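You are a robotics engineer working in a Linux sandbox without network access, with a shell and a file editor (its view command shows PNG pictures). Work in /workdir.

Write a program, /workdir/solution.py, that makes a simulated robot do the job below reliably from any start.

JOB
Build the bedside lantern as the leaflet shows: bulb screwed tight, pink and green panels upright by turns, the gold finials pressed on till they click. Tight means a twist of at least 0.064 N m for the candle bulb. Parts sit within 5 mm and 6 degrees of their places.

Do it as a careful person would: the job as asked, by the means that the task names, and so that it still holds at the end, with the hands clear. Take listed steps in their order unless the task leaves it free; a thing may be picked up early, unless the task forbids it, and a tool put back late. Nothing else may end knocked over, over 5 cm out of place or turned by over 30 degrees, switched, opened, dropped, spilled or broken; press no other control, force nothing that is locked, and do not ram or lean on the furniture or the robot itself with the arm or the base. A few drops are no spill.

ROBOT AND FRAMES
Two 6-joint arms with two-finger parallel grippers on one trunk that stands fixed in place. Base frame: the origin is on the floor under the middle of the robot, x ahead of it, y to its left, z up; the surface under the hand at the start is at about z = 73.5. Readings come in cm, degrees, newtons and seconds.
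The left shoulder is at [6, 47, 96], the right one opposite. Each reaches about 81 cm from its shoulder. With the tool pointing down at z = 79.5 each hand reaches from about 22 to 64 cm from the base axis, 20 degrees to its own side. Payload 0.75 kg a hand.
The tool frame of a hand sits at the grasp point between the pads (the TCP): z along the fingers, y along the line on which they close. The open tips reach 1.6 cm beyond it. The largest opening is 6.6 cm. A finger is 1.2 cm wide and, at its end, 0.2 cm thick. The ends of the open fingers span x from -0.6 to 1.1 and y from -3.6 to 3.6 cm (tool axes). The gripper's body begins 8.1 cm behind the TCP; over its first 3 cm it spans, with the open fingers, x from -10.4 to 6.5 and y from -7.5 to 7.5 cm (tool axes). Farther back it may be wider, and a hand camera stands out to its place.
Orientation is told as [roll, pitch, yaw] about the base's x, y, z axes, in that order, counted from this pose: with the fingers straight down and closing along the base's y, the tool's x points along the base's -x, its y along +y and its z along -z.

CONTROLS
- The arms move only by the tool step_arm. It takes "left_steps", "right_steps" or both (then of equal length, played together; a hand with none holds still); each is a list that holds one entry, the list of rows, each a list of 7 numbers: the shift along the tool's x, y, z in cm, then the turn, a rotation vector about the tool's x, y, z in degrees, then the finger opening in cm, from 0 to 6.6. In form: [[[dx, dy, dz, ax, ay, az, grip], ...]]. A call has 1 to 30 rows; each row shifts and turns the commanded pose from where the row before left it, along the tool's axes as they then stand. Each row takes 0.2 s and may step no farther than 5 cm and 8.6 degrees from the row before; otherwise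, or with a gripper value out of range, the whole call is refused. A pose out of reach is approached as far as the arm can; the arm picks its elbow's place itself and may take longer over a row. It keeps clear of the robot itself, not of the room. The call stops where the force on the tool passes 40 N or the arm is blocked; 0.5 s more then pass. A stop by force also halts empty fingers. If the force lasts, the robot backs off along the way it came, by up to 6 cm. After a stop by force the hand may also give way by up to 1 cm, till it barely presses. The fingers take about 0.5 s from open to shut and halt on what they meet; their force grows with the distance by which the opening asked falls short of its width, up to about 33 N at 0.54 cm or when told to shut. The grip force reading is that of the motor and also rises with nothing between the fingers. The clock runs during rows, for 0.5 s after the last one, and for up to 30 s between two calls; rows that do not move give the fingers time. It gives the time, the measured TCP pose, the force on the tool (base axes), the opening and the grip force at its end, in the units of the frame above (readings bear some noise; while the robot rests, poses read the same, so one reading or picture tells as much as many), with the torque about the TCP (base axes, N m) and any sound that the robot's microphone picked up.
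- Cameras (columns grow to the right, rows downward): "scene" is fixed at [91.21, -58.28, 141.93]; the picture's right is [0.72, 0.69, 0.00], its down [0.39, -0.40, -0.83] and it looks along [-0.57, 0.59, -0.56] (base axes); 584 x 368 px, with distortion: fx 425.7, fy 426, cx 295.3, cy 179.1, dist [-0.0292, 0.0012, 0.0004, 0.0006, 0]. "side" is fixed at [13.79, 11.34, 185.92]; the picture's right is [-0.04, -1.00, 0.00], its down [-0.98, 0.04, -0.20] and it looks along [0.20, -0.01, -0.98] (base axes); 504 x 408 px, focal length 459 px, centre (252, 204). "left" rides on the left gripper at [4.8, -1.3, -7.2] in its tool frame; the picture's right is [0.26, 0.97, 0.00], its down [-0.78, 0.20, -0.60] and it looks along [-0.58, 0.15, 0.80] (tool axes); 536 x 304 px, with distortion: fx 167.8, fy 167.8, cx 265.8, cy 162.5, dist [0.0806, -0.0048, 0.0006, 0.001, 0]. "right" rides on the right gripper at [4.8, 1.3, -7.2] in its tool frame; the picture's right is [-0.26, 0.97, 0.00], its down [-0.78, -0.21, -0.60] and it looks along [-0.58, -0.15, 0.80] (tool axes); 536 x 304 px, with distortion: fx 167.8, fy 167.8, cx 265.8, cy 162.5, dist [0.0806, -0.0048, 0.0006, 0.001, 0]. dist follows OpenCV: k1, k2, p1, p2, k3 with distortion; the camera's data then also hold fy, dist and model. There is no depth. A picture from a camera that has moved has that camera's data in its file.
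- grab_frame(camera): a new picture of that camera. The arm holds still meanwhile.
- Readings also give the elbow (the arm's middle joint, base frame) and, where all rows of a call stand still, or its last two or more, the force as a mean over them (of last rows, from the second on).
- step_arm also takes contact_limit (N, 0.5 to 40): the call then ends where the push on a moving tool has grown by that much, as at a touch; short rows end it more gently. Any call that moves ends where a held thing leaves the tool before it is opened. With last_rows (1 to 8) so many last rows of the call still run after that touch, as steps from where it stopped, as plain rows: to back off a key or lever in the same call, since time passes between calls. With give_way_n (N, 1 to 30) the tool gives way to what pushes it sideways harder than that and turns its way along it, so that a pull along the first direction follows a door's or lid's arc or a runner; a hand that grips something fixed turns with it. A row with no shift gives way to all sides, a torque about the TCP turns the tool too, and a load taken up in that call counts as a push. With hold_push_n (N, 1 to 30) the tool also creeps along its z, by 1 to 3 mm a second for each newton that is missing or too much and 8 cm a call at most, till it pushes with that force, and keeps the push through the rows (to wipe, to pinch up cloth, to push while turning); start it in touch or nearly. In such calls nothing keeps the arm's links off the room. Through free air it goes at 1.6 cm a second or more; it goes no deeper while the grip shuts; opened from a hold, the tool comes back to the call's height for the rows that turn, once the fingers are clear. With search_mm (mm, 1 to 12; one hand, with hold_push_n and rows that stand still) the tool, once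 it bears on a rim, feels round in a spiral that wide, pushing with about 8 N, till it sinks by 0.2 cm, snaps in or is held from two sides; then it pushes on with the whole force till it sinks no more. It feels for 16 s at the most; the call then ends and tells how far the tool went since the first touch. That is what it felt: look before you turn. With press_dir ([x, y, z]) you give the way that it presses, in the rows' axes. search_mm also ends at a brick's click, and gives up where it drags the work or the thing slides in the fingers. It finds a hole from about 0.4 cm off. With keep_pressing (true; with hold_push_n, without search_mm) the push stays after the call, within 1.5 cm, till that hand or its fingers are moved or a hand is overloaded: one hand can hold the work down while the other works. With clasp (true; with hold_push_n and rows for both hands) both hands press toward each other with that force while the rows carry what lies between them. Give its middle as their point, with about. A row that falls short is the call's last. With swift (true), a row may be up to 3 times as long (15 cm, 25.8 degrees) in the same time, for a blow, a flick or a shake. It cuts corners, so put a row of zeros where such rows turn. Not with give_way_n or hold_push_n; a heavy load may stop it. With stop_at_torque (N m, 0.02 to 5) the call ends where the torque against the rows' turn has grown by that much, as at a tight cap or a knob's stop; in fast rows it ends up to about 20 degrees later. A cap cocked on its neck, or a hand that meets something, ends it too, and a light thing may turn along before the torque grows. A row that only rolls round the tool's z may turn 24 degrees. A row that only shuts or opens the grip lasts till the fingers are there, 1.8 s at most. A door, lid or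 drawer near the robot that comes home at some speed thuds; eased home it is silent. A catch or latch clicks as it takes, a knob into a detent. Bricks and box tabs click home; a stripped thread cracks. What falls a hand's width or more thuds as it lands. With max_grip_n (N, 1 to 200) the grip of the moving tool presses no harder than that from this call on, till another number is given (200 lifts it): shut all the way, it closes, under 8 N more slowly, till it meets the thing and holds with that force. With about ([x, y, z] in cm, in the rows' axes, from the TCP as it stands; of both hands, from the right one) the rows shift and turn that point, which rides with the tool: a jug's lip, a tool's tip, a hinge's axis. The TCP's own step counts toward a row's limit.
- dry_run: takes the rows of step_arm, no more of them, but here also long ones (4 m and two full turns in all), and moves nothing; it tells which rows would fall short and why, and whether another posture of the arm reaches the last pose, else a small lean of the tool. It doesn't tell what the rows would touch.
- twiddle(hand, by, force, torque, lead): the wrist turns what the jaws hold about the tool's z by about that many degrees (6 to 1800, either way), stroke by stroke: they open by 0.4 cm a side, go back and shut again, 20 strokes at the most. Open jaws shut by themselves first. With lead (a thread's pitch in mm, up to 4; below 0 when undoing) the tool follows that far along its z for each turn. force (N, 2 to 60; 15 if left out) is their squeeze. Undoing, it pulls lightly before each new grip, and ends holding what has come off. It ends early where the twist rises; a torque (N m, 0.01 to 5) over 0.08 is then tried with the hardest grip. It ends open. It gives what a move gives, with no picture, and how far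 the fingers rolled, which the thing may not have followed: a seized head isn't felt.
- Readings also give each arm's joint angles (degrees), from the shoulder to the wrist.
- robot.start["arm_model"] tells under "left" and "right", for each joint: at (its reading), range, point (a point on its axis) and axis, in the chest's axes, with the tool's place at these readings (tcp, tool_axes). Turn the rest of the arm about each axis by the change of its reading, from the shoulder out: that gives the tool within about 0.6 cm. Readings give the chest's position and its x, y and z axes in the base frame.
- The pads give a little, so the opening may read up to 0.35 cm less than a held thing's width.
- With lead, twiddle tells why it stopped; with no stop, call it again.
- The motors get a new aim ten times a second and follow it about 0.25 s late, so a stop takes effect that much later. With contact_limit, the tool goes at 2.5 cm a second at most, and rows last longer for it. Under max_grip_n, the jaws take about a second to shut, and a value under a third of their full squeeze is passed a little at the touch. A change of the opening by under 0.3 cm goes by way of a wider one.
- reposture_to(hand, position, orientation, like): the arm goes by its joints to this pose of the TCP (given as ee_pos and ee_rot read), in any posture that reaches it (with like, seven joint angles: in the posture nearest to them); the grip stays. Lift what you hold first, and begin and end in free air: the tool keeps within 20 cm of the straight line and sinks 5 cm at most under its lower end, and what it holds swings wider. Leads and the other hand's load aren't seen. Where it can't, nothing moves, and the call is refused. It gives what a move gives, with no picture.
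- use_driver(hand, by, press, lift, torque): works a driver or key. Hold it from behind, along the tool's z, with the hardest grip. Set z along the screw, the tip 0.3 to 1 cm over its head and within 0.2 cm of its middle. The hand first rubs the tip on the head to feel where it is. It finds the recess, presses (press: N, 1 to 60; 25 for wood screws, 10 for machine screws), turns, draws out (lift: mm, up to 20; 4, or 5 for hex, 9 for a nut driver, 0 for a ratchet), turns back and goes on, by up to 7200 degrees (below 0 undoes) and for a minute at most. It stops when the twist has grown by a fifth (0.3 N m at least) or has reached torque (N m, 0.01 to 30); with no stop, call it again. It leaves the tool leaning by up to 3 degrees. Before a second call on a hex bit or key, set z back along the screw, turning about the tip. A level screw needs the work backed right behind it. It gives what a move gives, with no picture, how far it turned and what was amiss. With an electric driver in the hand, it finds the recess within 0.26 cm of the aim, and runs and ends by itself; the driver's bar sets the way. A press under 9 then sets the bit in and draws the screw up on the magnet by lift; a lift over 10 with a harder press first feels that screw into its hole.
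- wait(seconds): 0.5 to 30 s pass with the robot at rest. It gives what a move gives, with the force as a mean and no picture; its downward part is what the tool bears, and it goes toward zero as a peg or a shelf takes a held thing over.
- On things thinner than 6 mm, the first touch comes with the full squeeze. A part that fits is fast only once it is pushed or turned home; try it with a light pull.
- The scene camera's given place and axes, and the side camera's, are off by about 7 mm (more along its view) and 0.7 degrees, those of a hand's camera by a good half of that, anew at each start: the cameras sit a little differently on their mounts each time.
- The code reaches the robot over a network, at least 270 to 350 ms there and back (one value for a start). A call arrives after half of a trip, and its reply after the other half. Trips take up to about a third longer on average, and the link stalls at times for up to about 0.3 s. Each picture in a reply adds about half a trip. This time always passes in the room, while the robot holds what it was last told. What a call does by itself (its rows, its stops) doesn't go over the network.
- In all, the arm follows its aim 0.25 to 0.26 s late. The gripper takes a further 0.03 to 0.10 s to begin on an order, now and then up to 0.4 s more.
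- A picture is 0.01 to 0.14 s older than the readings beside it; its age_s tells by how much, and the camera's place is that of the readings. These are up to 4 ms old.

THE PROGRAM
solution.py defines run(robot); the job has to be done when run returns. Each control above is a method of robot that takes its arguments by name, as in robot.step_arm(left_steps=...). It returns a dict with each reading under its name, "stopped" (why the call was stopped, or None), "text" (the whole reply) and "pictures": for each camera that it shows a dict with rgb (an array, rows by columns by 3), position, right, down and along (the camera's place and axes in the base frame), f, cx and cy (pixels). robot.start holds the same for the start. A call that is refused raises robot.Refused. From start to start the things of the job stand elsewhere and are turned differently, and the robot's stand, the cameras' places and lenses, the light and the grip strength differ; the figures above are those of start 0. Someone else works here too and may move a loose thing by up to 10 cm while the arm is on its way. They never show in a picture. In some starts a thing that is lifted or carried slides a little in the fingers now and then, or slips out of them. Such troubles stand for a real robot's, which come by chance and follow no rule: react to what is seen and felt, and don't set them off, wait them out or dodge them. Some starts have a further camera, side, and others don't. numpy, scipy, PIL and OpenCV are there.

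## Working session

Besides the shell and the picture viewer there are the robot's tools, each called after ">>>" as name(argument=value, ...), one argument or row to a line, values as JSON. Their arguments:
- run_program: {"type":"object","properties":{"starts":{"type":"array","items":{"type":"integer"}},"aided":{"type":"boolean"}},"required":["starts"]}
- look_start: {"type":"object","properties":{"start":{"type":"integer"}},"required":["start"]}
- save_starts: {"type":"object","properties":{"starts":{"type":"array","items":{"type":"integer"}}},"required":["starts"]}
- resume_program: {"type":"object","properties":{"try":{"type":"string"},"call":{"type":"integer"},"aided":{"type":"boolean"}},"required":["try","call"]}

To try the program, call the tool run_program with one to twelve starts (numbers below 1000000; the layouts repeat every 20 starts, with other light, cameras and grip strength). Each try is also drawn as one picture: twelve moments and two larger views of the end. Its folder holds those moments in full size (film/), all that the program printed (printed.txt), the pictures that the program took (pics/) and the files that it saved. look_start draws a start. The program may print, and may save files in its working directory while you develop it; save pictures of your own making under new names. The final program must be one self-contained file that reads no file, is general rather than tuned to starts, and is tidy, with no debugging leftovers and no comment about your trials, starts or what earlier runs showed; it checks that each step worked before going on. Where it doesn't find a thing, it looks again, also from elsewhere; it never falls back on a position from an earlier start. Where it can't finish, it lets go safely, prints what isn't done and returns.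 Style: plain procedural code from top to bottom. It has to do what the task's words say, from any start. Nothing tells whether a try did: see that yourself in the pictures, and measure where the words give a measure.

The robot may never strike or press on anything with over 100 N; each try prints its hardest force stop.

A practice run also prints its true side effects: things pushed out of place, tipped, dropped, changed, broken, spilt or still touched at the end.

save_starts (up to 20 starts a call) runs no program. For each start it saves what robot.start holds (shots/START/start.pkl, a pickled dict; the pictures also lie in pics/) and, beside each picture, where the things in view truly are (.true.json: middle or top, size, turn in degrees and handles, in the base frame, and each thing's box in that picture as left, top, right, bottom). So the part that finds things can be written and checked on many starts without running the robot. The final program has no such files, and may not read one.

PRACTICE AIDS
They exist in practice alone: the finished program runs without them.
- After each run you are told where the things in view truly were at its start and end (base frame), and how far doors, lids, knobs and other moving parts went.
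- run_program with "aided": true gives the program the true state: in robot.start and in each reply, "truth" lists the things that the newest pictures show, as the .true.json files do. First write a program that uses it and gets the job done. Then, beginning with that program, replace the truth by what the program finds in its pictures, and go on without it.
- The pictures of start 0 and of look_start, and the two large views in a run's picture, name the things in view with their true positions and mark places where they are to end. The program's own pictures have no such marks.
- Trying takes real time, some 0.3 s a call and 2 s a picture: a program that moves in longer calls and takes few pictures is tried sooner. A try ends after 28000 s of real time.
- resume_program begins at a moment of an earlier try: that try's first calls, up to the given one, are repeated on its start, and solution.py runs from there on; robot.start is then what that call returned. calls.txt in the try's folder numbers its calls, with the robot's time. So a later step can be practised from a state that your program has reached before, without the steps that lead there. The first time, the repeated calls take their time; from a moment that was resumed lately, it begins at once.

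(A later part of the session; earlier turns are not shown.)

```bash
cd /workdir && cat src/p5.py
```

```text
# ---------------------------------------------------------------- moving

REACH = 59.7                                               # from the shoulder to the wrist
LIMITS = np.array([[-170, -95, 20, -100, 12, -165], [170, 67, 170, 100, 120, 165]]) * DEG
SAG = np.array([0, 1.3, 1.2, 2.0, 2.0, 0])                 # degrees that each joint yields to the arm's weight
FRICTION = np.array([0.13, 0.9, 0.5, 0.2, 0.25, 0.2])      # degrees by which each joint trails its aim
STIFFNESS = np.array([43, 265, 227, 10, 37, 10]) * 100.0   # N cm per radian


class Trouble(Exception):
    """A step didn't work."""


def call(robot, control, **arguments):
    reply = getattr(robot, control)(**arguments)
    take_readings(reply)
    return reply


def wanted_readings(side, pose):
    angles = joints_for(side, pose)
    return angles - joint_errors(side, chain(side, angles)[2])


def stretch(side, pose):
    return length(apply(pose, -LINKS[5]) - SHOULDER[side])


def reachable(side, pose):
    angles = joints_for(side, pose)
    return stretch(side, pose) <= REACH + 0.01 and (angles > LIMITS[0]).all() and (angles < LIMITS[1]).all()


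def leaned(side, pose, pivot):
    """This pose, leaned toward the shoulder about a pivot just as far as is needed to reach it."""
    axis = unit(np.cross(Z, SHOULDER[side] - pivot))
    for _ in range(20):
        excess = stretch(side, pose) - REACH
        if excess < 0.005:
            break
        pose = shift(*pivot) @ turn(axis * excess / length(apply(pose, -LINKS[5]) - pivot)) @ shift(*-pivot) @ pose
    return pose


def command_for(side, readings):
    """The pose to command so that the soft joints, moving on as they last did, come to these readings."""
    arm = arms[side]
    lead = arm["way"] * FRICTION - SAG * chain(side, readings)[2] + np.where(arm["way"] > 0, *arm["trim"])
    angles = readings + lead * DEG
    angles[2] = max(angles[2], LIMITS[0, 2])
    return chain(side, angles)[0]


def resume_control(robot, side):
    """Sets the commanded pose anew, to where the arm now stands."""
    arm = arms[side]
    arm["command"], arm["aim"] = command_for(side, arm["angles"]), None
    angles = np.insert(joints_for(side, arm["command"]) / DEG, 2, 0)
    call(robot, "reposture_to", hand=side, position=arm["command"][:3, 3].tolist(), like=angles.tolist(),
         orientation=Rotation.from_matrix((arm["command"] @ DOWN)[:3, :3]).as_euler("xyz", degrees=True).tolist())


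def rows_to(side, command):
    arm, rows = arms[side], []
    change = inverse(arm["command"]) @ command
    rotation = rotation_of(change)
    count = int(max(length(change[:3, 3]) / 4.9, length(rotation) / (8.4 * DEG))) + 1
    for k in range(count):
        step = apply(turn(-rotation * k / count), change[:3, 3] / count)
        rows.append([*step.tolist(), *(rotation / count / DEG).tolist(), float(arm["grip"])])
    arm["command"] = command
    return rows


def eased(side, waypoints, pace):
    """Joint readings, one set per row, along these waypoints: at most pace cm a row, slower at both ends."""
    waypoints = np.array(waypoints)
    poses = [chain(side, angles)[0] for angles in waypoints]
    costs = [max(length(b[:3, 3] - a[:3, 3]), length(rotation_of(inverse(a) @ b)) / DEG / 2.2,
                 abs(after - before).max() / DEG / 3.5, 1e-6) / pace
             for a, b, before, after in zip(poses, poses[1:], waypoints, waypoints[1:])]
    marks = np.concatenate([[0], np.cumsum(costs)])
    count = int(marks[-1] + 2 * min(1, marks[-1]) ** 0.5) + 1
    speeds = np.minimum(np.minimum(np.arange(count) + 1, np.arange(count, 0, -1) - 0.4) / 3, 1)
    times = np.cumsum(speeds) / speeds.sum() * marks[-1]
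    return np.transpose([np.interp(times, marks, column) for column in waypoints.T])


def rows_along(side, path, pace):
    """Rows that take the hand through a list of true poses."""
    arm, rows = arms[side], []
    here = arm["angles"] if arm["aim"] is None else arm["aim"]
    for readings in eased(side, [here] + [wanted_readings(side, pose) for pose in path], pace):
        arm["way"] = np.where(abs(readings - here) > 0.01 * DEG, np.sign(readings - here), arm["way"])
        rows += rows_to(side, command_for(side, readings))
        here = readings
    arm["aim"] = here
    return rows


def play(robot, side, rows, **options):
    """Runs the rows, and gives all that the robot told of them."""
    told = ""
    for first in range(0, len(rows), 30):
        reply = call(robot, "step_arm", **{side + "_steps": [rows[first:first + 30]]}, **options)
        told += reply["text"]
        if reply["stopped"] or "out of reach" in reply["text"]:
            resume_control(robot, side)
            raise Trouble(f"the {side} arm was stopped: {reply['stopped'] or 'out of reach'}")
    return told


def follow(robot, side, path, pace=3.2, **options):
    arms[side]["aim"] = None
    return play(robot, side, rows_along(side, path, pace), **options)


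def push_rows(side, force, point):
    """Rows that add this much to the hand's downward push on a point, without pushing it sideways."""
    angles = joints_for(side, arms[side]["command"])
    torques = chain(side, angles)[1].T @ [0, 0, -force, *np.cross(point, -force * Z)]
    return rows_to(side, chain(side, angles + torques / STIFFNESS)[0])


def set_grip(robot, side, opening, **options):
    arms[side]["grip"] = opening
    return play(robot, side, [[0, 0, 0, 0, 0, 0, float(opening)]], **options)


def look(robot, side, free=True):
    """Takes a picture and corrects the filter by it; after a free move, also the arm's trim."""
    arm = arms[side]
    picture = prepare(robot.grab_frame(camera=side)["pictures"][side], side)
    loosen(side + " offset", [0.02] * 6)
    picture["match"] = learn_from(picture)
    if free and arm["aim"] is not None:
        arm["trim"] += 0.35 * np.clip((arm["aim"] - arm["angles"]) / DEG, -1, 1) * [arm["way"] > 0, arm["way"] < 0]
    arm["aim"] = None
    return picture


# ---------------------------------------------------------------- keeping clear

SAFE_HEIGHT = MAT_TOP + 21.5
LEAFLET = np.array([[18 + 0.6 * z, y, z] for y in np.arange(-40, 41, 2.0) for z in np.arange(0, 26, 2.0)])


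def obstacles(*ignored):
    """Points on everything that stands in the room."""
    clouds = [apply(pose_of(name), SHAPES[things[name]["kind"]]["cloud"]) for name in bodies()
              if name != "mat" and name not in ignored and not carrier(name)]
    return np.vstack([*clouds, apply(pose_of("mat"), LEAFLET)])


def outfit(opening, load=None):
    """The shapes that move with a hand, each with its pose in the tool frame; load is one more such pair."""
    parts = [("hand", np.eye(4)), ("finger-", shift(0, -opening / 2)), ("finger+", shift(0, opening / 2))]
    return parts + [load] if load else parts


def load_of(side):
    name = arms[side]["held"]
    return name and (things[name]["kind"], inverse(pose_of(side)) @ pose_of(name))


def lowest(pose, parts):
    return min(apply(pose @ at, SHAPES[kind]["points"])[:, 2].min() for kind, at in parts)


def clearance(side, pose, parts, cloud):
    """How far the forearm and what moves with the hand keep from these points, up to 2 cm."""
    angles = joints_for(side, pose)
    forearm = shift(*apply(pose, -LINKS[5])) @ turn(Z * SIGN[side] * angles[0]) @ turn(Y * (angles[1] + angles[2]))
    least = 2.0
    for kind, at in [("forearm", forearm)] + [(kind, pose @ at) for kind, at in parts]:
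        model, local = SHAPES[kind], apply(inverse(at), cloud)
        local = local[((local > model["low"] - least) & (local < model["high"] + least)).all(1)]
        for piece in model["solids"] if len(local) else ():
            least = min(least, (local @ piece["faces"][:, :3].T + piece["faces"][:, 3]).max(1).min())
    return least


def rising(side, pose, parts, depth):
    """Poses from this one up to the safe height; where the reach ends, they lean about a point below."""
    path, pivot = [pose], (pose @ parts[-1][1])[:3, 3] - Z * depth
    while lowest(path[-1], parts) < SAFE_HEIGHT and len(path) < 30:
        rise = 1.5 * len(path)
        path.append(leaned(side, shift(z=rise) @ pose, pivot + Z * rise))
    return path


def way_up(side, pose, parts, cloud):
    """The roomiest path from this pose to the safe height, and what its narrows cost."""
    best = np.inf, rising(side, pose, parts, 0)
    for aside, depth in itertools.product((0, 2.5, -2.5) if parts[-1][0] in PANELS else (0,), (0, 300)):
        path = [pose @ shift(0, aside * k / 2) for k in range(2) if aside]
        path += rising(side, pose @ shift(0, aside), parts, depth)
        cost = 0.1 * abs(aside)
        for step in path:
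            room = clearance(side, step, parts, cloud) if reachable(side, step) else -9
            cost += 0.3 * max(0, 1.3 - room) ** 2 + 20 * max(0, 0.15 - room)
            if cost >= best[0]:
                break
        else:
            best = cost, path
        if best[0] < 0.25:
            break
    return best


def joint_line(side, start, end):
    first, last = joints_for(side, start), joints_for(side, end)
    return [chain(side, angles)[0] for angles in np.linspace(first, last, int(abs(last - first).max() / (4 * DEG)) + 2)]


def crossing(side, start, goal, parts):
    """A path between two poses at the safe height that keeps above it."""
    floor = min(SAFE_HEIGHT, lowest(start, parts), lowest(goal, parts)) - 0.7
    for rise in (0, 2, 5, 10, 15):
        ends = [leaned(side, shift(z=rise) @ pose, pose[:3, 3] - 300 * Z) for pose in (start, goal)]
        line = joint_line(side, *ends)
        if min(lowest(pose, parts) for pose in line) > floor:
            break
    return line + [goal]


def rise(robot, side, pace=2.4):
    """Takes the hand, and what it holds, up to the safe height."""
    parts = outfit(arms[side]["opening"], load_of(side))
    path = way_up(side, pose_of(side), parts, obstacles())[1]
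    if len(path) > 1:
        follow(robot, side, path[1:], pace)


def cross(robot, side, goal, opening=None):
    """Takes the hand to a pose at or above the safe height, and opens it on the way."""
    parts = outfit(arms[side]["opening"], load_of(side))
    if lowest(pose_of(side), parts) < SAFE_HEIGHT - 1:
        rise(robot, side)
    if opening is not None:
        arms[side]["grip"] = opening
    follow(robot, side, crossing(side, pose_of(side), goal, parts))


def hand_over(side, point, tilt=0, twist=0):
    """Tool pose at a point, facing away from the shoulder (or twisted from that) and tilted outward."""
    return shift(*point) @ spin(heading(point - SHOULDER[side]) + twist) @ pitch(-tilt) @ DOWN


def park(robot, side):
    pose = hand_over(side, np.array([30.0, -44 * SIGN[side], 112]))
    if length(pose_of(side)[:3, 3] - pose[:3, 3]) > 4:
        cross(robot, side, pose)


def view_of(side, point, distance, twist=0):
    """Tool pose from which the hand's camera sees a point well clear of the fingers."""
    pose = leaned(side, hand_over(side, point, -10, twist) @ shift(-4.8 + 0.2 * distance, 0, 7.2 - distance), point)
    return rising(side, pose, outfit(6.6), 300)[-1]
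```

```bash
cd /workdir && cat src/p6.py src/p7.py
```

```text
# ---------------------------------------------------------------- choosing grasps

LIFT = shift(z=2.7)     # takes any part out of its seat
WIDTH = {"bulb": 3.54, "post": 1.4, "pink": 0.42, "green": 0.42, "crown": 2.38, "finial": 1.75}
SQUEEZE = {"bulb": 15, "post": 200, "pink": 200, "green": 200, "crown": 200, "finial": 200}
DEPTH = {"bulb": 1.2, "post": 2.0, "pink": 1.4, "green": 1.4, "crown": 2.3, "finial": 1.2}
SYMMETRY = {"bulb": 20, "post": 20, "pink": 180, "green": 180, "crown": 60, "finial": 20}


def grasps(height, beyond, tilts, turns=(0,)):
    """Tool poses in a part's frame: the pads meet its axis at this height, so far beyond the TCP."""
    return [shift(z=height) @ spin(angle) @ pitch(-tilt) @ DOWN @ shift(-0.1, 0, -beyond)
            for tilt in tilts for angle in turns]


GRASPS = {"bulb": grasps(5.0, 0.5, (0, 15, 28, 40, 50)), "post": grasps(12, 0.7, (0, 10, 20, 30, 40)),
          "pink": grasps(13, 0.7, (0, 10, -10, 20, -20, 28)), "green": grasps(13, 0.7, (0, 10, -10, 20, -20, 28)),
          "crown": grasps(3.2, 0.3, (0, 15, 28, 40), (0, 30)), "finial": grasps(1.15, 0.9, (0, 15, 28, 40))}


def gape(kind):
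    return WIDTH[kind] + 1.6


def strain(side, pose):
    """How awkward this pose is for an arm."""
    if not reachable(side, pose):
        return np.inf
    _, _, _, roll, bend, twist = joints_for(side, pose) / DEG
    return (max(0, stretch(side, pose) - 56) / 4) ** 2 + (roll / 70) ** 2 + (twist / 200) ** 2 + (max(0, 30 - bend) / 15) ** 2


def best_turn(side, kind, pose, grasp, cloud, bound=np.inf):
    """Of the turns that leave a part looking the same, the one that is easiest to handle at this pose.

    Gives the cost and the turn."""
    turns, best = turned(0, 360, SYMMETRY[kind]), (bound, None)
    strains = [max(strain(side, pose @ each @ grasp), strain(side, LIFT @ pose @ each @ grasp)) for each in turns]
    for k in np.argsort(strains):
        cost, hand = strains[k], pose @ turns[k] @ grasp
        if cost >= best[0] - 0.05:
            break
        room = clearance(side, hand, outfit(gape(kind)), cloud)
        cost += max(0, 1 - room) ** 2 + 20 * max(0, 0.15 - room) + 20 * max(0, MAT_TOP - lowest(hand, outfit(0)))
        if cost < best[0]:
            cost += way_up(side, LIFT @ hand, outfit(WIDTH[kind], (kind, inverse(grasp))), cloud)[0]
        if cost < best[0]:
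            best = cost, turns[k]
    return best if best[1] is not None else (np.inf, None)


def seat_pose(seat):
    return pose_of(seat[0]) @ seat[1]


def best_move(kind, sources, seat, bound=12):
    """The easiest way to take one of the sources (name -> pose) to a seat: cost, side, name and grasp."""
    best, cloud = (bound, None, None, None), obstacles()
    clouds = {name: obstacles(name) for name in sources}
    for grasp, side in itertools.product(GRASPS[kind], SIDES):
        cost = 1.5 * (1 + grasp[2, 2])
        near = [name for name, pose in sources.items() if length(pose[:3, 3] - SHOULDER[side]) < 82]
        if near and cost < best[0]:
            cost += best_turn(side, kind, seat_pose(seat), grasp, cloud, best[0] - cost)[0]
        for name in near:
            if cost < best[0] - 0.05:
                more, each = best_turn(side, kind, sources[name], grasp, clouds[name], best[0] - cost)
                if each is not None:
                    best = cost + more, side, name, each @ grasp
    return best


def next_move(names, seat, relays):
    """Side, part, grasp and seat of the next move toward filling a seat, by way of a relay if need be."""
    kind, sources = things[names[0]]["kind"], {name: pose_of(name) for name in names}
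    best = *best_move(kind, sources, seat), seat
    for relay in relays:
        if best[0] > 2.5:
            onward = 2 + best_move(kind, {"": seat_pose(relay)}, seat, best[0] - 2)[0]
            if onward < best[0]:
                cost, *move = best_move(kind, sources, relay, best[0] - onward)
                if move[0]:
                    best = onward + cost, *move, relay
    note("plan", best[0], best[1], best[2], "relay" * (best[4] is not seat), None if best[1] is None else np.arccos(-best[3][2, 2]) / DEG)
    if best[1] is None:
        raise Trouble(f"no way to bring a {kind} to its place")
    return best[1:]


# ---------------------------------------------------------------- picking and placing

def inspect(robot, side, *names, free=True):
    """Looks, and makes sure that these things are where they are taken to be."""
    for name in names:
        loosen(name, [0.05, 0.03, 0.05, 0.3, 1, 0.3] if carrier(name) else [0.05, 0.05, 0.01, 0, 0, 0.3])
    picture = look(robot, side, free)
    note("inspect", *["%s %.0f/%.2f" % (name, *picture["match"].get(name, (0, 0))) for name in names])
    for name in names:
        due, share = picture["match"].get(name, (0, 0))
        if due > 8 and share < 0.35:
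            raise Trouble(f"the {name} isn't where it was")
    return picture


def reach_for(robot, side, name, grasp):
    """Brings the open hand round a part."""
    kind = things[name]["kind"]
    parts = outfit(gape(kind))
    park(robot, SIDES[side == "left"])
    cross(robot, side, way_up(side, pose_of(name) @ grasp, parts, obstacles())[1][-1], gape(kind))
    inspect(robot, side, name)
    follow(robot, side, way_up(side, pose_of(name) @ grasp, parts, obstacles())[1][:1:-1], 2.4)
    inspect(robot, side, name)
    follow(robot, side, [pose_of(name) @ grasp], 1.2)
    inspect(robot, side, name)
    note("at", name, (inverse(pose_of(name) @ grasp) @ pose_of(side))[:3, 3])


def pick(robot, side, name, grasp):
    kind, arm = things[name]["kind"], arms[side]
    reach_for(robot, side, name, grasp)
    held = inverse(pose_of(side)) @ pose_of(name)
    set_grip(robot, side, 0, max_grip_n=SQUEEZE[kind])
    note("opening", arm["opening"])
    if not WIDTH[kind] - 0.4 < arm["opening"] < WIDTH[kind] + 0.3:
        set_grip(robot, side, gape(kind))
        raise Trouble(f"the fingers missed the {name}")
    between = apply(held, apply(grasp, [0, 0, 0.7]))
    declare(name, [0.1, 0.05, 0.1, 1, 2, 2], kind, side, shift(0, -between[1]) @ held, np.array([0, 0, 0.7]))
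    arm["held"] = name
    follow(robot, side, [LIFT @ pose_of(side)], 1.2)
    inspect(robot, side, name)
    note("held", known["mean"][things[name]["slot"]])


def offset_from(name, seat):
    """Where a part's foot is, seen from a seat, and by how many degrees it leans from it."""
    relative = inverse(seat_pose(seat)) @ pose_of(name)
    return relative[:3, 3], np.arccos(min(1, relative[2, 2])) / DEG


def hand_at(side, seat, each, height):
    """Tool pose that has the held part at this height over a seat."""
    return seat_pose(seat) @ shift(z=height) @ each @ inverse(load_of(side)[1])


def bring(robot, side, seat):
    """Carries the held part to just over a seat.  Gives its turn there."""
    name, each = arms[side]["held"], None
    kind = things[name]["kind"]
    for stage in range(2):
        load, cloud = load_of(side), obstacles()
        each = best_turn(side, kind, seat_pose(seat), inverse(load[1]), cloud)[1]
        if each is None:
            raise Trouble(f"the {name} can't be brought to its place as it is held")
        path = way_up(side, hand_at(side, seat, each, LIFT[2, 3]), outfit(WIDTH[kind], load), cloud)[1]
        if stage == 0 or abs(joints_for(side, path[-1]) - arms[side]["angles"]).max() > 10 * DEG:
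            cross(robot, side, path[-1])
        if stage == 1:
            follow(robot, side, path[:1:-1] or path[-1:], 2.4)
        inspect(robot, side, name, seat[0])
    return each


def insert(robot, side, seat, each):
    """Sets the held part into its seat, trying anew whenever it lands on the rim."""
    name = arms[side]["held"]
    depth = DEPTH[things[name]["kind"]]
    for _ in range(8):
        follow(robot, side, [hand_at(side, seat, each, depth + 0.7)], 1.2)
        inspect(robot, side, name, seat[0])
        foot, lean = offset_from(name, seat)
        note("hover", foot, lean, known["mean"][things[name]["slot"]])
        if length(foot[:2]) > 0.25:
            continue
        follow(robot, side, [hand_at(side, seat, each, depth - 0.8)], 0.6)
        inspect(robot, side, name, seat[0], free=False)
        foot, lean = offset_from(name, seat)
        note("mouth", foot, lean, arms[side]["force"])
        if foot[2] < depth - 0.45:
            follow(robot, side, [hand_at(side, seat, each, -0.6)], 0.6)
            inspect(robot, side, name, seat[0], free=False)
            foot, lean = offset_from(name, seat)
            note("bottom", foot, lean, arms[side]["force"])
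            return
    raise Trouble(f"the {name} doesn't go into its place")


def let_go(robot, side, parent):
    """Eases the push, opens the fingers and leaves the part resting on a parent."""
    arm, name = arms[side], arms[side]["held"]
    kind = things[name]["kind"]
    declare(name, [0.05, 0.05, 0.1, 1, 1, 1], kind, parent, inverse(pose_of(parent)) @ pose_of(name))
    arm["way"], arm["held"] = np.zeros(6), None
    rows = rows_to(side, command_for(side, arm["angles"]))
    arm["grip"] = gape(kind)
    play(robot, side, rows + [[0, 0, 0, 0, 0, 0, arm["grip"]]])


def place(robot, side, seat):
    name = arms[side]["held"]
    insert(robot, side, seat, bring(robot, side, seat))
    let_go(robot, side, seat[0])
    inspect(robot, side, name, seat[0], free=False)
    rise(robot, side)
    inspect(robot, side, name, seat[0])
    note("placed", name, *offset_from(name, seat))


# ---------------------------------------------------------------- the job

COUNTS = {"base": 1, "crown": 1, "post": 6, "green": 3, "pink": 3, "bulb": 1, "ring": 1, "finial": 6}
NAMES = {kind: [f"{kind} {k + 1}" for k in range(count)] if count > 1 else [kind] for kind, count in COUNTS.items()}
HOLDERS = {"post": "cup", "pink": "stand", "green": "stand"}
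VIEWS = {"left": [(-7, 33, 25), (7, 33, -10), (8, 12, 30), (-7, 14, -25), (-3, -2, 20)],
         "right": [(-9, -46, -25), (5, -46, 10), (8, -26, -30), (-7, -26, 25), (7, -6, -20)]}
HOLDER = ("base", shift(z=4.2))
SOCKETS = [("base", corner @ shift(z=2)) for corner in CORNERS]
PANEL_SEATS = [("base", slot @ shift(z=2)) for slot in SLOTS]
TOP = ("base", shift(z=15.76))
PINS = [("crown", corner @ shift(z=1.08)) for corner in CORNERS]
placed = []


def find_mat(robot):
    pictures = [prepare(picture, camera) for camera, picture in robot.start["pictures"].items()]
    _, pose = next(proposals("mat", pictures, turned(-15, 15.1, 1.5)))
    declare("mat", [1.5, 1.5, 0, 0, 0, 1.5], "mat", None, pose)


def find_missing(pictures):
    for kind, names in NAMES.items():
        for name in names:
            if name not in things:
                if not find(name, pictures):
                    break
                if kind in HOLDERS:
                    declare(f"holder of {name}", [0.1, 0.1, 0, 0, 0, 1], HOLDERS[kind], None, pose_of(name))


def survey(robot):
    pictures = []
    for side in SIDES[::-1]:
        park(robot, SIDES[side == "left"])
        for x, y, twist in VIEWS[side]:
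            cross(robot, side, view_of(side, apply(pose_of("mat"), [x, y, 0]), 36, twist), 6.6)
            pictures.append(look(robot, side))
    find_missing(pictures)
    note("found", [name for names in NAMES.values() for name in names if name not in things])


def occupant(seat):
    for name in bodies():
        if things[name]["parent"] == seat[0] and length(offset_from(name, seat)[0]) < 1.5:
            return name
    return None


def fill(robot, kind, seat, relays):
    while occupant(seat) is None:
        checkpoint()
        names = [name for name in NAMES[kind] if name in things and name not in placed]
        side, name, grasp, goal = next_move(names, seat, [relay for relay in relays if relay is not seat and not occupant(relay)])
        pick(robot, side, name, grasp)
        place(robot, side, goal)
    if occupant(seat) not in placed:
        placed.append(occupant(seat))


def farthest_first(seats, side):
    return sorted(seats, key=lambda seat: -length(seat_pose(seat)[:3, 3] - SHOULDER[side]))


def tighten(robot):
    if "tight" in placed:
        return
    checkpoint()
    side = min(SIDES, key=lambda side: length(pose_of("base")[:3, 3] - SHOULDER[side]))
    axis = apply(seat_pose(HOLDER), [0, 0, offset_from("bulb", HOLDER)[0][2] + 5.5])
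    grasp = inverse(pose_of("bulb")) @ leaned(side, hand_over(side, axis), axis)
    reach_for(robot, side, "bulb", grasp)
    for _ in range(1):
        reply = call(robot, "twiddle", hand=side, by=1440, force=15, torque=0.078, lead=2.5)
    arms[side]["grip"] = 5.6
    play(robot, side, [[0, 0, 0, 0, 0, 0, 5.6]] + [[0, 0, -1.5, 0, 0, 0, 5.6]] * 3)
    resume_control(robot, side)
    loosen("bulb", [0.05, 0.05, 0.5, 1, 1, 0])
    inspect(robot, side, "bulb", "base")
    rise(robot, side)
    inspect(robot, side, "bulb", "base")
    note("bulb", *offset_from("bulb", HOLDER))
    placed.append("tight")


def build(robot):
    fill(robot, "bulb", HOLDER, [])
    tighten(robot)
    for seat in farthest_first(SOCKETS, "left"):
        fill(robot, "post", seat, SOCKETS)
    slots = farthest_first(PANEL_SEATS, "left")
    pinks = [seat for seat in slots if abs(seat[1][:3, 0] @ slots[0][1][:3, 0] + 0.5) < 0.1 or seat is slots[0]]
    for kind in PANELS:
        for seat in slots:
            if any(seat is other for other in pinks) == (kind == "pink"):
                fill(robot, kind, seat, PANEL_SEATS)
    fill(robot, "crown", TOP, [])
    for seat in farthest_first(PINS, "right"):
        fill(robot, "finial", seat, [])


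def run(robot):
    set_up(robot.start)
    find_mat(robot)
    for side in SIDES:
        resume_control(robot, side)
    survey(robot)
    build(robot)
```

```bash
cd /workdir && cat dev.py rec.py ov.py t11.py e2.py t10.py
```

```text
import sys,time
from util import load,truth,log,pic,sheet,save,up,gam,ortho,virt
import pickle,glob
for f in sorted(glob.glob('/workdir/src/p[0-9].py')): exec(compile(open(f).read(),f,'exec'))
np.set_printoptions(precision=2,suppress=True,linewidth=190)
KIND={'lantern base':'base','lantern post':'post','plum blossom panel':'pink','bamboo panel':'green','gold finial':'finial','lantern crown':'crown'}
def overlay(picture,camera,k=2,box=None,g=.65,names=None):
    names=names or bodies(); e=outlines(picture,pose_of(camera),names)
    eye,world,outward,rows=place_edges(e,names,camera)
    im=gam(up(picture['rgb'],k),g).copy()
    if len(world):
        off,found=seek_edges(picture,eye,world,outward,e['step'],np.full(len(world),2.5))
        for u,o,f in zip(project(picture,eye,world)[0],off,found):
            col=(0,255,0) if f and abs(o)<.6 else (255,255,0) if f and o>0 else (0,200,255) if f else (255,0,255)
            cv2.circle(im,(int((u[0]+.5)*k*8-4),int((u[1]+.5)*k*8-4)),6,col,-1,cv2.LINE_AA,3)
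    return im if box is None else im[box[1]*k:box[3]*k,box[0]*k:box[2]*k]
def from_truth(s,sp=.05):
    n={}
    for t in truth(s):
        k=KIND[t['name']]; n[k]=n.get(k,0)+1; name=k if k in('base','crown') else f'{k} {n[k]}'
        yaw=t['yaw']+(0 if k in('base','crown') else 0)
        P=shift(*t['centre'][:2],t['foot_top_z'][0])@spin(yaw)
        declare(name,[sp,sp,0,0,0,.7 if k not in('post','finial') else 0],k,None,P)
        if k=='post': declare(f'cup {n[k]}',[sp,sp,0,0,0,0],'cup',None,P)
        if k in('pink','green'): declare(f'stand {k} {n[k]}',[sp,sp,0,0,0,.7],'stand',None,P)
def at_picture(side,picture):
    T=camera_pose(picture)@inverse(things[side+' camera']['pose']); set_angles(side,joints_for(side,T))
def st(n): return known['mean'][things[n]['slot']]
def sd(n): return np.sqrt(np.diag(known['cov']))[things[n]['slot']]
def restore(f='t1.pkl'):
    P,th,cov=pickle.load(open(f,'rb')); set_up(log('003')[0][2]); things.update(th); known['cov']=cov; return P
def goto(P,i):
    m,a,side,p,rep=P[i]; take_readings(rep); known['mean']=m.copy(); arms[side]['angles']=a; return side,p
def zoom(p,camera,at,size=6,px=500,names=None,upv=Z,dots=True,g=.6):
    eye=pose_of(camera); at=np.array(at,float); a=at-eye[:3,3]; D=length(a); a=a/D; r=unit(np.cross(a,upv)); dn=np.cross(a,r)
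    U,V=np.meshgrid(*[(np.arange(px)-px/2+.5)/px*size]*2)
    im=gam(sample(p['rgb'],project(p,eye,at+U[...,None]*r+V[...,None]*dn)[0]),g).copy()
    if dots:
        names=names or bodies(); e=outlines(p,eye,names); _,W,O,_=place_edges(e,names,camera); W=W-eye[:3,3]; W=W/(W@a)[:,None]*D
        for w in W:
            u=np.array([w@r,w@dn])/size*px+px/2-.5
            if abs(u).max()<3000: cv2.circle(im,(int(u[0]*8),int(u[1]*8)),10,(0,255,0),-1,cv2.LINE_AA,3)
    return im
def unstrip(o):
    if 'pictures' in o:
        for p in o['pictures'].values():
            if p['rgb'].ndim<3: p['rgb']=cv2.imdecode(p['rgb'],cv2.IMREAD_COLOR)
    return o
def folder(r,s=None): return sorted(glob.glob(f'/workdir/runs/{r:03d}_start{s}' if s is not None else f'/workdir/runs/{r:03d}_*'))[0]
def rlog(r,s=None):
    L=pickle.load(open(folder(r,s)+'/log.pkl','rb')); unstrip(L[0]['out']); return L
def rpic(L,i): c,p=list(unstrip(L[i]['out'])['pictures'].items())[0]; return prepare(p,c)
def jump(L,i):
    cam,S=list(L[i]['snaps'].items())[0]
    things.clear(); things.update(S['things']); arms.update(S['arms']); known['mean']=S['mean'].copy(); known['cov']=np.diag(S['sd']**2)
    return cam,rpic(L,i)
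def shots(L): return [i for i,l in enumerate(L) if l['name']=='grab_frame']
def scat(x,y,c=None,title='',size=(300,260)):
    im=np.full((size[1],size[0],3),255,np.uint8); x=np.array(x,float);y=np.array(y,float); c=np.zeros(len(x),int) if c is None else np.unique(c,return_inverse=True)[1]
    cols=[(0,0,255),(255,0,0),(0,160,0),(200,150,0),(180,0,180),(0,180,180),(0,0,0),(120,120,120)]
    x0,x1,y0,y1=x.min(),x.max()+1e-9,y.min(),y.max()+1e-9; f=lambda a,b:(int(10+(a-x0)/(x1-x0)*(size[0]-20)),int(size[1]-18-(b-y0)/(y1-y0)*(size[1]-40)))
    cv2.line(im,f(x0,0),f(x1,0),(200,200,200))
    for a,b,k in zip(x,y,c): cv2.circle(im,f(a,b),1,cols[k%8],-1)
    cv2.putText(im,'%s y %.2f..%.2f'%(title,y0,y1),(2,13),0,.45,(0,0,0)); cv2.putText(im,'x %.2f..%.2f'%(x0,x1),(2,size[1]-3),0,.45,(0,0,0)); im[:,-1]=0; im[-1]=0
    return im
def note(*a): print(*[("%.2f"%x) if isinstance(x,(float,np.floating)) else x for x in a])
def checkpoint(): pass


import pickle, time, copy, traceback, base64, zlib
LOG = []
_CP = {}
def _strip(reply):
    out = dict(reply)
    if "pictures" in out:
        out["pictures"] = {k: {**p, "rgb": cv2.imencode(".png", p["rgb"], [cv2.IMWRITE_PNG_COMPRESSION, 1])[1]} for k, p in out["pictures"].items()}
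    return out
def _snap():
    return dict(mean=known["mean"].copy(), sd=np.sqrt(abs(np.diag(known["cov"]))), things=copy.deepcopy(things), arms=copy.deepcopy(arms))
def note(*a):
    with np.printoptions(precision=2, suppress=True, linewidth=200):
        line = "[%d %.0fs] " % (len(LOG) - 1, _T[0]) + " ".join(("%.2f" % x) if isinstance(x, (float, np.floating)) else str(x) for x in a)
    with open("notes.txt", "a") as f: f.write(line + "\n")
_T = [0]
def checkpoint():
    _CP[len(LOG) - 1] = zlib.compress(pickle.dumps((known["mean"], known["cov"], things, arms, {k: v for k, v in globals().items() if k in ("placed", "done", "memory")})))
    note("CHECKPOINT")
class Spy:
    def __init__(self, robot):
        self._r = robot; self.start = robot.start; self.Refused = robot.Refused
        LOG.append(dict(name="start", kw={}, out=_strip(robot.start)))
    def __getattr__(self, name):
        def f(**kw):
            pre = copy.deepcopy(arms)
            try: out = getattr(self._r, name)(**kw)
            except self._r.Refused as e:
                note("REFUSED", name, e); raise
            LOG.append(dict(name=name, kw=kw, out=_strip(out), arms=pre))
            _T[0] = out.get("time", _T[0])
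            odd = [l for l in out.get("text", "").split("\n") if not l.startswith(("left_", "right_", "chest", "time", "left joints", "right joints"))] if name != "grab_frame" else []
            if odd: note(name, odd)
            return out
        return f
_look = look
def look(robot, side, *a, **k):
    before = known["mean"].copy()
    picture = _look(robot, side, *a, **k)
    LOG[-1]["snaps"] = {side: dict(_snap(), before=before, match=picture.get("match"))}
    return picture
_run = run
def run(robot):
    t = time.process_time()
    try:
        robot = Spy(robot)
        if "RESUME" in globals():
            LOG.extend([dict(name="", kw={}, out={})] * RESUME[0])
            known["mean"], known["cov"], th, ar, extra = pickle.loads(zlib.decompress(base64.b64decode(RESUME[1])))
            things.update(th); arms.update(ar); globals().update(extra)
            globals().get("experiment", build)(robot)
        else: _run(robot)
    except Exception:
        note(traceback.format_exc()); print(traceback.format_exc()[-200:])
    finally:
        note("cpu", time.process_time() - t)
        pickle.dump(LOG, open("log.pkl", "wb"))
        pickle.dump(_CP, open("cp.pkl", "wb"))
from dev import *
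# usage: ov.py run start:i,i,i start:i ...   (overlay crops)
r=int(sys.argv[1]); ims=[];lab=[]; box=(130,0,406,200); k=2; n=3
for a in sys.argv[2:]:
    if a=='full': box=None; k=1; continue
    if a=='full2': box=None; k=2; n=2; continue
    if a[0]=='r': r=int(a[1:]); continue
    s,I=a.split(':'); L=rlog(r,int(s))
    for i in map(int,I.split(',')):
        cam,p=jump(L,i); ims.append(overlay(p,cam+' camera',k,box)); lab.append(f'{s}:{i}')
sheet(ims,n,'v/a.png',lab)
from dev import *
import dev
def resurvey(r,s):
    L=rlog(r,s); S=shots(L)[:10]
    class R: start=L[0]['out']
    set_up(R.start); find_mat(R); P=[]
    for i in S:
        take_readings(L[i-1]['out']); p=rpic(L,i); learn_from(p); P.append(p)
    return P
if __name__=='__main__':
    P=resurvey(6,9); from_truth(9); ims=[]
    for p in P: recall(p); ims.append(overlay(p,p['camera']+' camera',1))
    sheet(ims[1:],3,'v/a.png')


def experiment(robot):
    side = "right"; arm = arms[side]
    def aim(tw): 
        axis = apply(pose_of("bulb"), [0, 0, 5.7]); axis[:2] = pose_of("base")[:2, 3]
        return hand_over(side, axis, 0, tw)
    def state(tag, see=True):
        loosen("bulb", [0.0, 0.0, 0.05, 0.2, 0.2, 0]); loosen("base", [0.05, 0.05, 0, 0, 0, 4])
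        o = LOG[-1]["out"]
        if see: look(robot, side, False)
        lag = (joints_for(side, arms[side]["command"]) - arms[side]["angles"])[5] / DEG
        note(tag, offset_from("bulb", HOLDER)[0][2], "z", pose_of(side)[2, 3], "yaw", heading(pose_of("base")[:3, 0]), "q6", arms[side]["angles"][5] / DEG, "lag", lag, "Mz", o["right_moment"][2], o["right_contact_force"], o["right_opening"])
    def roll(deg, n, lead=0.27):
        rows = [[0, 0, lead * deg / 360 / n, 0, 0, deg / n, arm["grip"]]] * n
        arm["command"] = arm["command"] @ shift(z=lead * deg / 360) @ spin(deg)
        play(robot, side, rows)
    reach_for(robot, side, "bulb", inverse(pose_of("bulb")) @ aim(150))
    for stroke, grip in enumerate((8, 8, 8, 8, 15)):
        set_grip(robot, side, 0, max_grip_n=grip)
        play(robot, side, push_rows(side, 4, pose_of(side)[:3, 3])); state("shut %d" % grip)
        for k in range(5):
            roll(60, 4); state("roll", k in (1, 4))
        rows = push_rows(side, -4, pose_of(side)[:3, 3]); arm["grip"] = 5.2
        play(robot, side, rows + [[0, 0, 0, 0, 0, 0, 5.2]])
        follow(robot, side, [shift(z=0.8) @ pose_of(side)])
        roll(-300, 13, 0)
        follow(robot, side, [aim(150)]); state("back")
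from t6 import *
import t6,dev
for s in map(int,sys.argv[1:]):
    dev.note=lambda *a:None
    L=rlog(5,s); S=shots(L); cams=[list(L[i]['snaps'])[0] for i in S]
    sel=[i for i,c in zip(S,cams) if c=='left'][:4]+[i for i,c in zip(S,cams) if c=='right'][:5]
    class R: start=L[0]['out']
    set_up(R.start); find_mat(R); P=[]
    for i in sel:
        take_readings(L[i-1]['out']); p=rpic(L,i); learn_from(p); P.append(p)
    t=time.time(); find_missing(P); print(s,'%.1fs'%(time.time()-t),'missing',[n for v in NAMES.values() for n in v if n not in things])
    print([(pose_of(n)[:3,3].round(1).tolist(),int(pose_of(n)[2,2])) for n in NAMES['finial'] if n in things])
    dev.note=note; placed.clear()
    def fake(robot,kind,seat,relays):
        while occupant(seat) is None:
            t=time.time()
            names=[n for n in NAMES[kind] if n in things and n not in placed]
            if not names: return
            try: side,name,grasp,goal=next_move(names,seat,[r for r in relays if r is not seat and not occupant(r)])
            except Trouble as e: print(e); name,goal=names[0],seat
            declare(name,[0]*6,kind,goal[0],goal[1]); print('      %.1fs'%(time.time()-t),end='')
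        placed.append(occupant(seat))
    dev.fill=fake; dev.tighten=lambda r:None; build(None)
```

```bash
cd /workdir && cat util.py && python t11.py && ls runs
```

```text
import pickle, json, numpy as np, cv2, glob, os
def load(s): return pickle.load(open(f'/workdir/shots/{s}/start.pkl','rb'))
def truth(s):
    out={}
    for f in glob.glob(f'/workdir/shots/{s}/pics/*.true.json'):
        for t in json.load(open(f))['things']:
            out[(t['name'],tuple(t['centre']))]=t
    return list(out.values())
def up(im,k): return cv2.resize(im,None,fx=k,fy=k,interpolation=cv2.INTER_CUBIC)
def save(p,im): cv2.imwrite(p,np.ascontiguousarray(im[...,::-1]))
def proj(cam,P):
    P=np.asarray(P,float); d=P-cam['position']
    x=d@cam['right']; y=d@cam['down']; z=d@cam['along']
    x=x/z;y=y/z
    if cam.get('dist') is not None:
        k1,k2,p1,p2,k3=cam['dist']; r2=x*x+y*y; f=1+k1*r2+k2*r2*r2+k3*r2**3
        x,y=x*f+2*p1*x*y+p2*(r2+2*x*x), y*f+p1*(r2+2*y*y)+2*p2*x*y
    return np.stack([cam['f']*x+cam['cx'],cam.get('fy',cam['f'])*y+cam['cy']],-1)
def ortho(cam,z,x0=15,x1=70,y0=-55,y1=55,k=8):
    xs=np.arange(x1,x0,-1/k); ys=np.arange(y1,y0,-1/k)
    X,Y=np.meshgrid(xs,ys,indexing='ij'); uv=proj(cam,np.stack([X,Y,np.full_like(X,z)],-1)).astype(np.float32)
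    return cv2.remap(cam['rgb'],uv[...,0],uv[...,1],cv2.INTER_CUBIC)
def log(r): return pickle.load(open(glob.glob(f'/workdir/runs/{r}*/log.pkl')[0],'rb'))
def pic(L,i):
    return list(L[i][2]['pictures'].values())[0]
def sheet(ims,n,p,labels=None):
    ims=[np.ascontiguousarray(i) for i in ims]
    if labels is not None:
        for i,l in zip(ims,labels): cv2.putText(i,str(l),(5,22),0,.7,(255,255,0),2)
    while len(ims)%n: ims.append(np.zeros_like(ims[0]))
    save(p,np.vstack([np.hstack(ims[i:i+n]) for i in range(0,len(ims),n)]))
def virt(cam,uv,f=600,size=(500,500),upv=(0,0,1)):
    d=(uv[0]-cam['cx'])/cam['f'],(uv[1]-cam['cy'])/cam['f']
    a=cam['along']+d[0]*cam['right']+d[1]*cam['down']; a=a/np.linalg.norm(a)
    r=np.cross(a,upv); r/=np.linalg.norm(r); dn=np.cross(a,r)
    U,V=np.meshgrid(np.arange(size[0])-size[0]/2,np.arange(size[1])-size[1]/2)
    P=cam['position']+a+U[...,None]/f*r+V[...,None]/f*dn
    m=proj(cam,P).astype(np.float32)
    return cv2.remap(cam['rgb'],m[...,0],m[...,1],cv2.INTER_CUBIC),dict(position=cam['position'],right=r,down=dn,along=a,f=f,cx=size[0]/2,cy=size[1]/2)
def gam(im,g=.65): return (255*(im/255.)**g).astype(np.uint8)
002_start3
003_start13
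004_start2
004_start4
005_start0
005_start10
005_start16
005_start7
005_start8
005_start9
006_start0
006_start13
006_start3
006_start9
007_start9
008_start9
009_start9
010_start9
```

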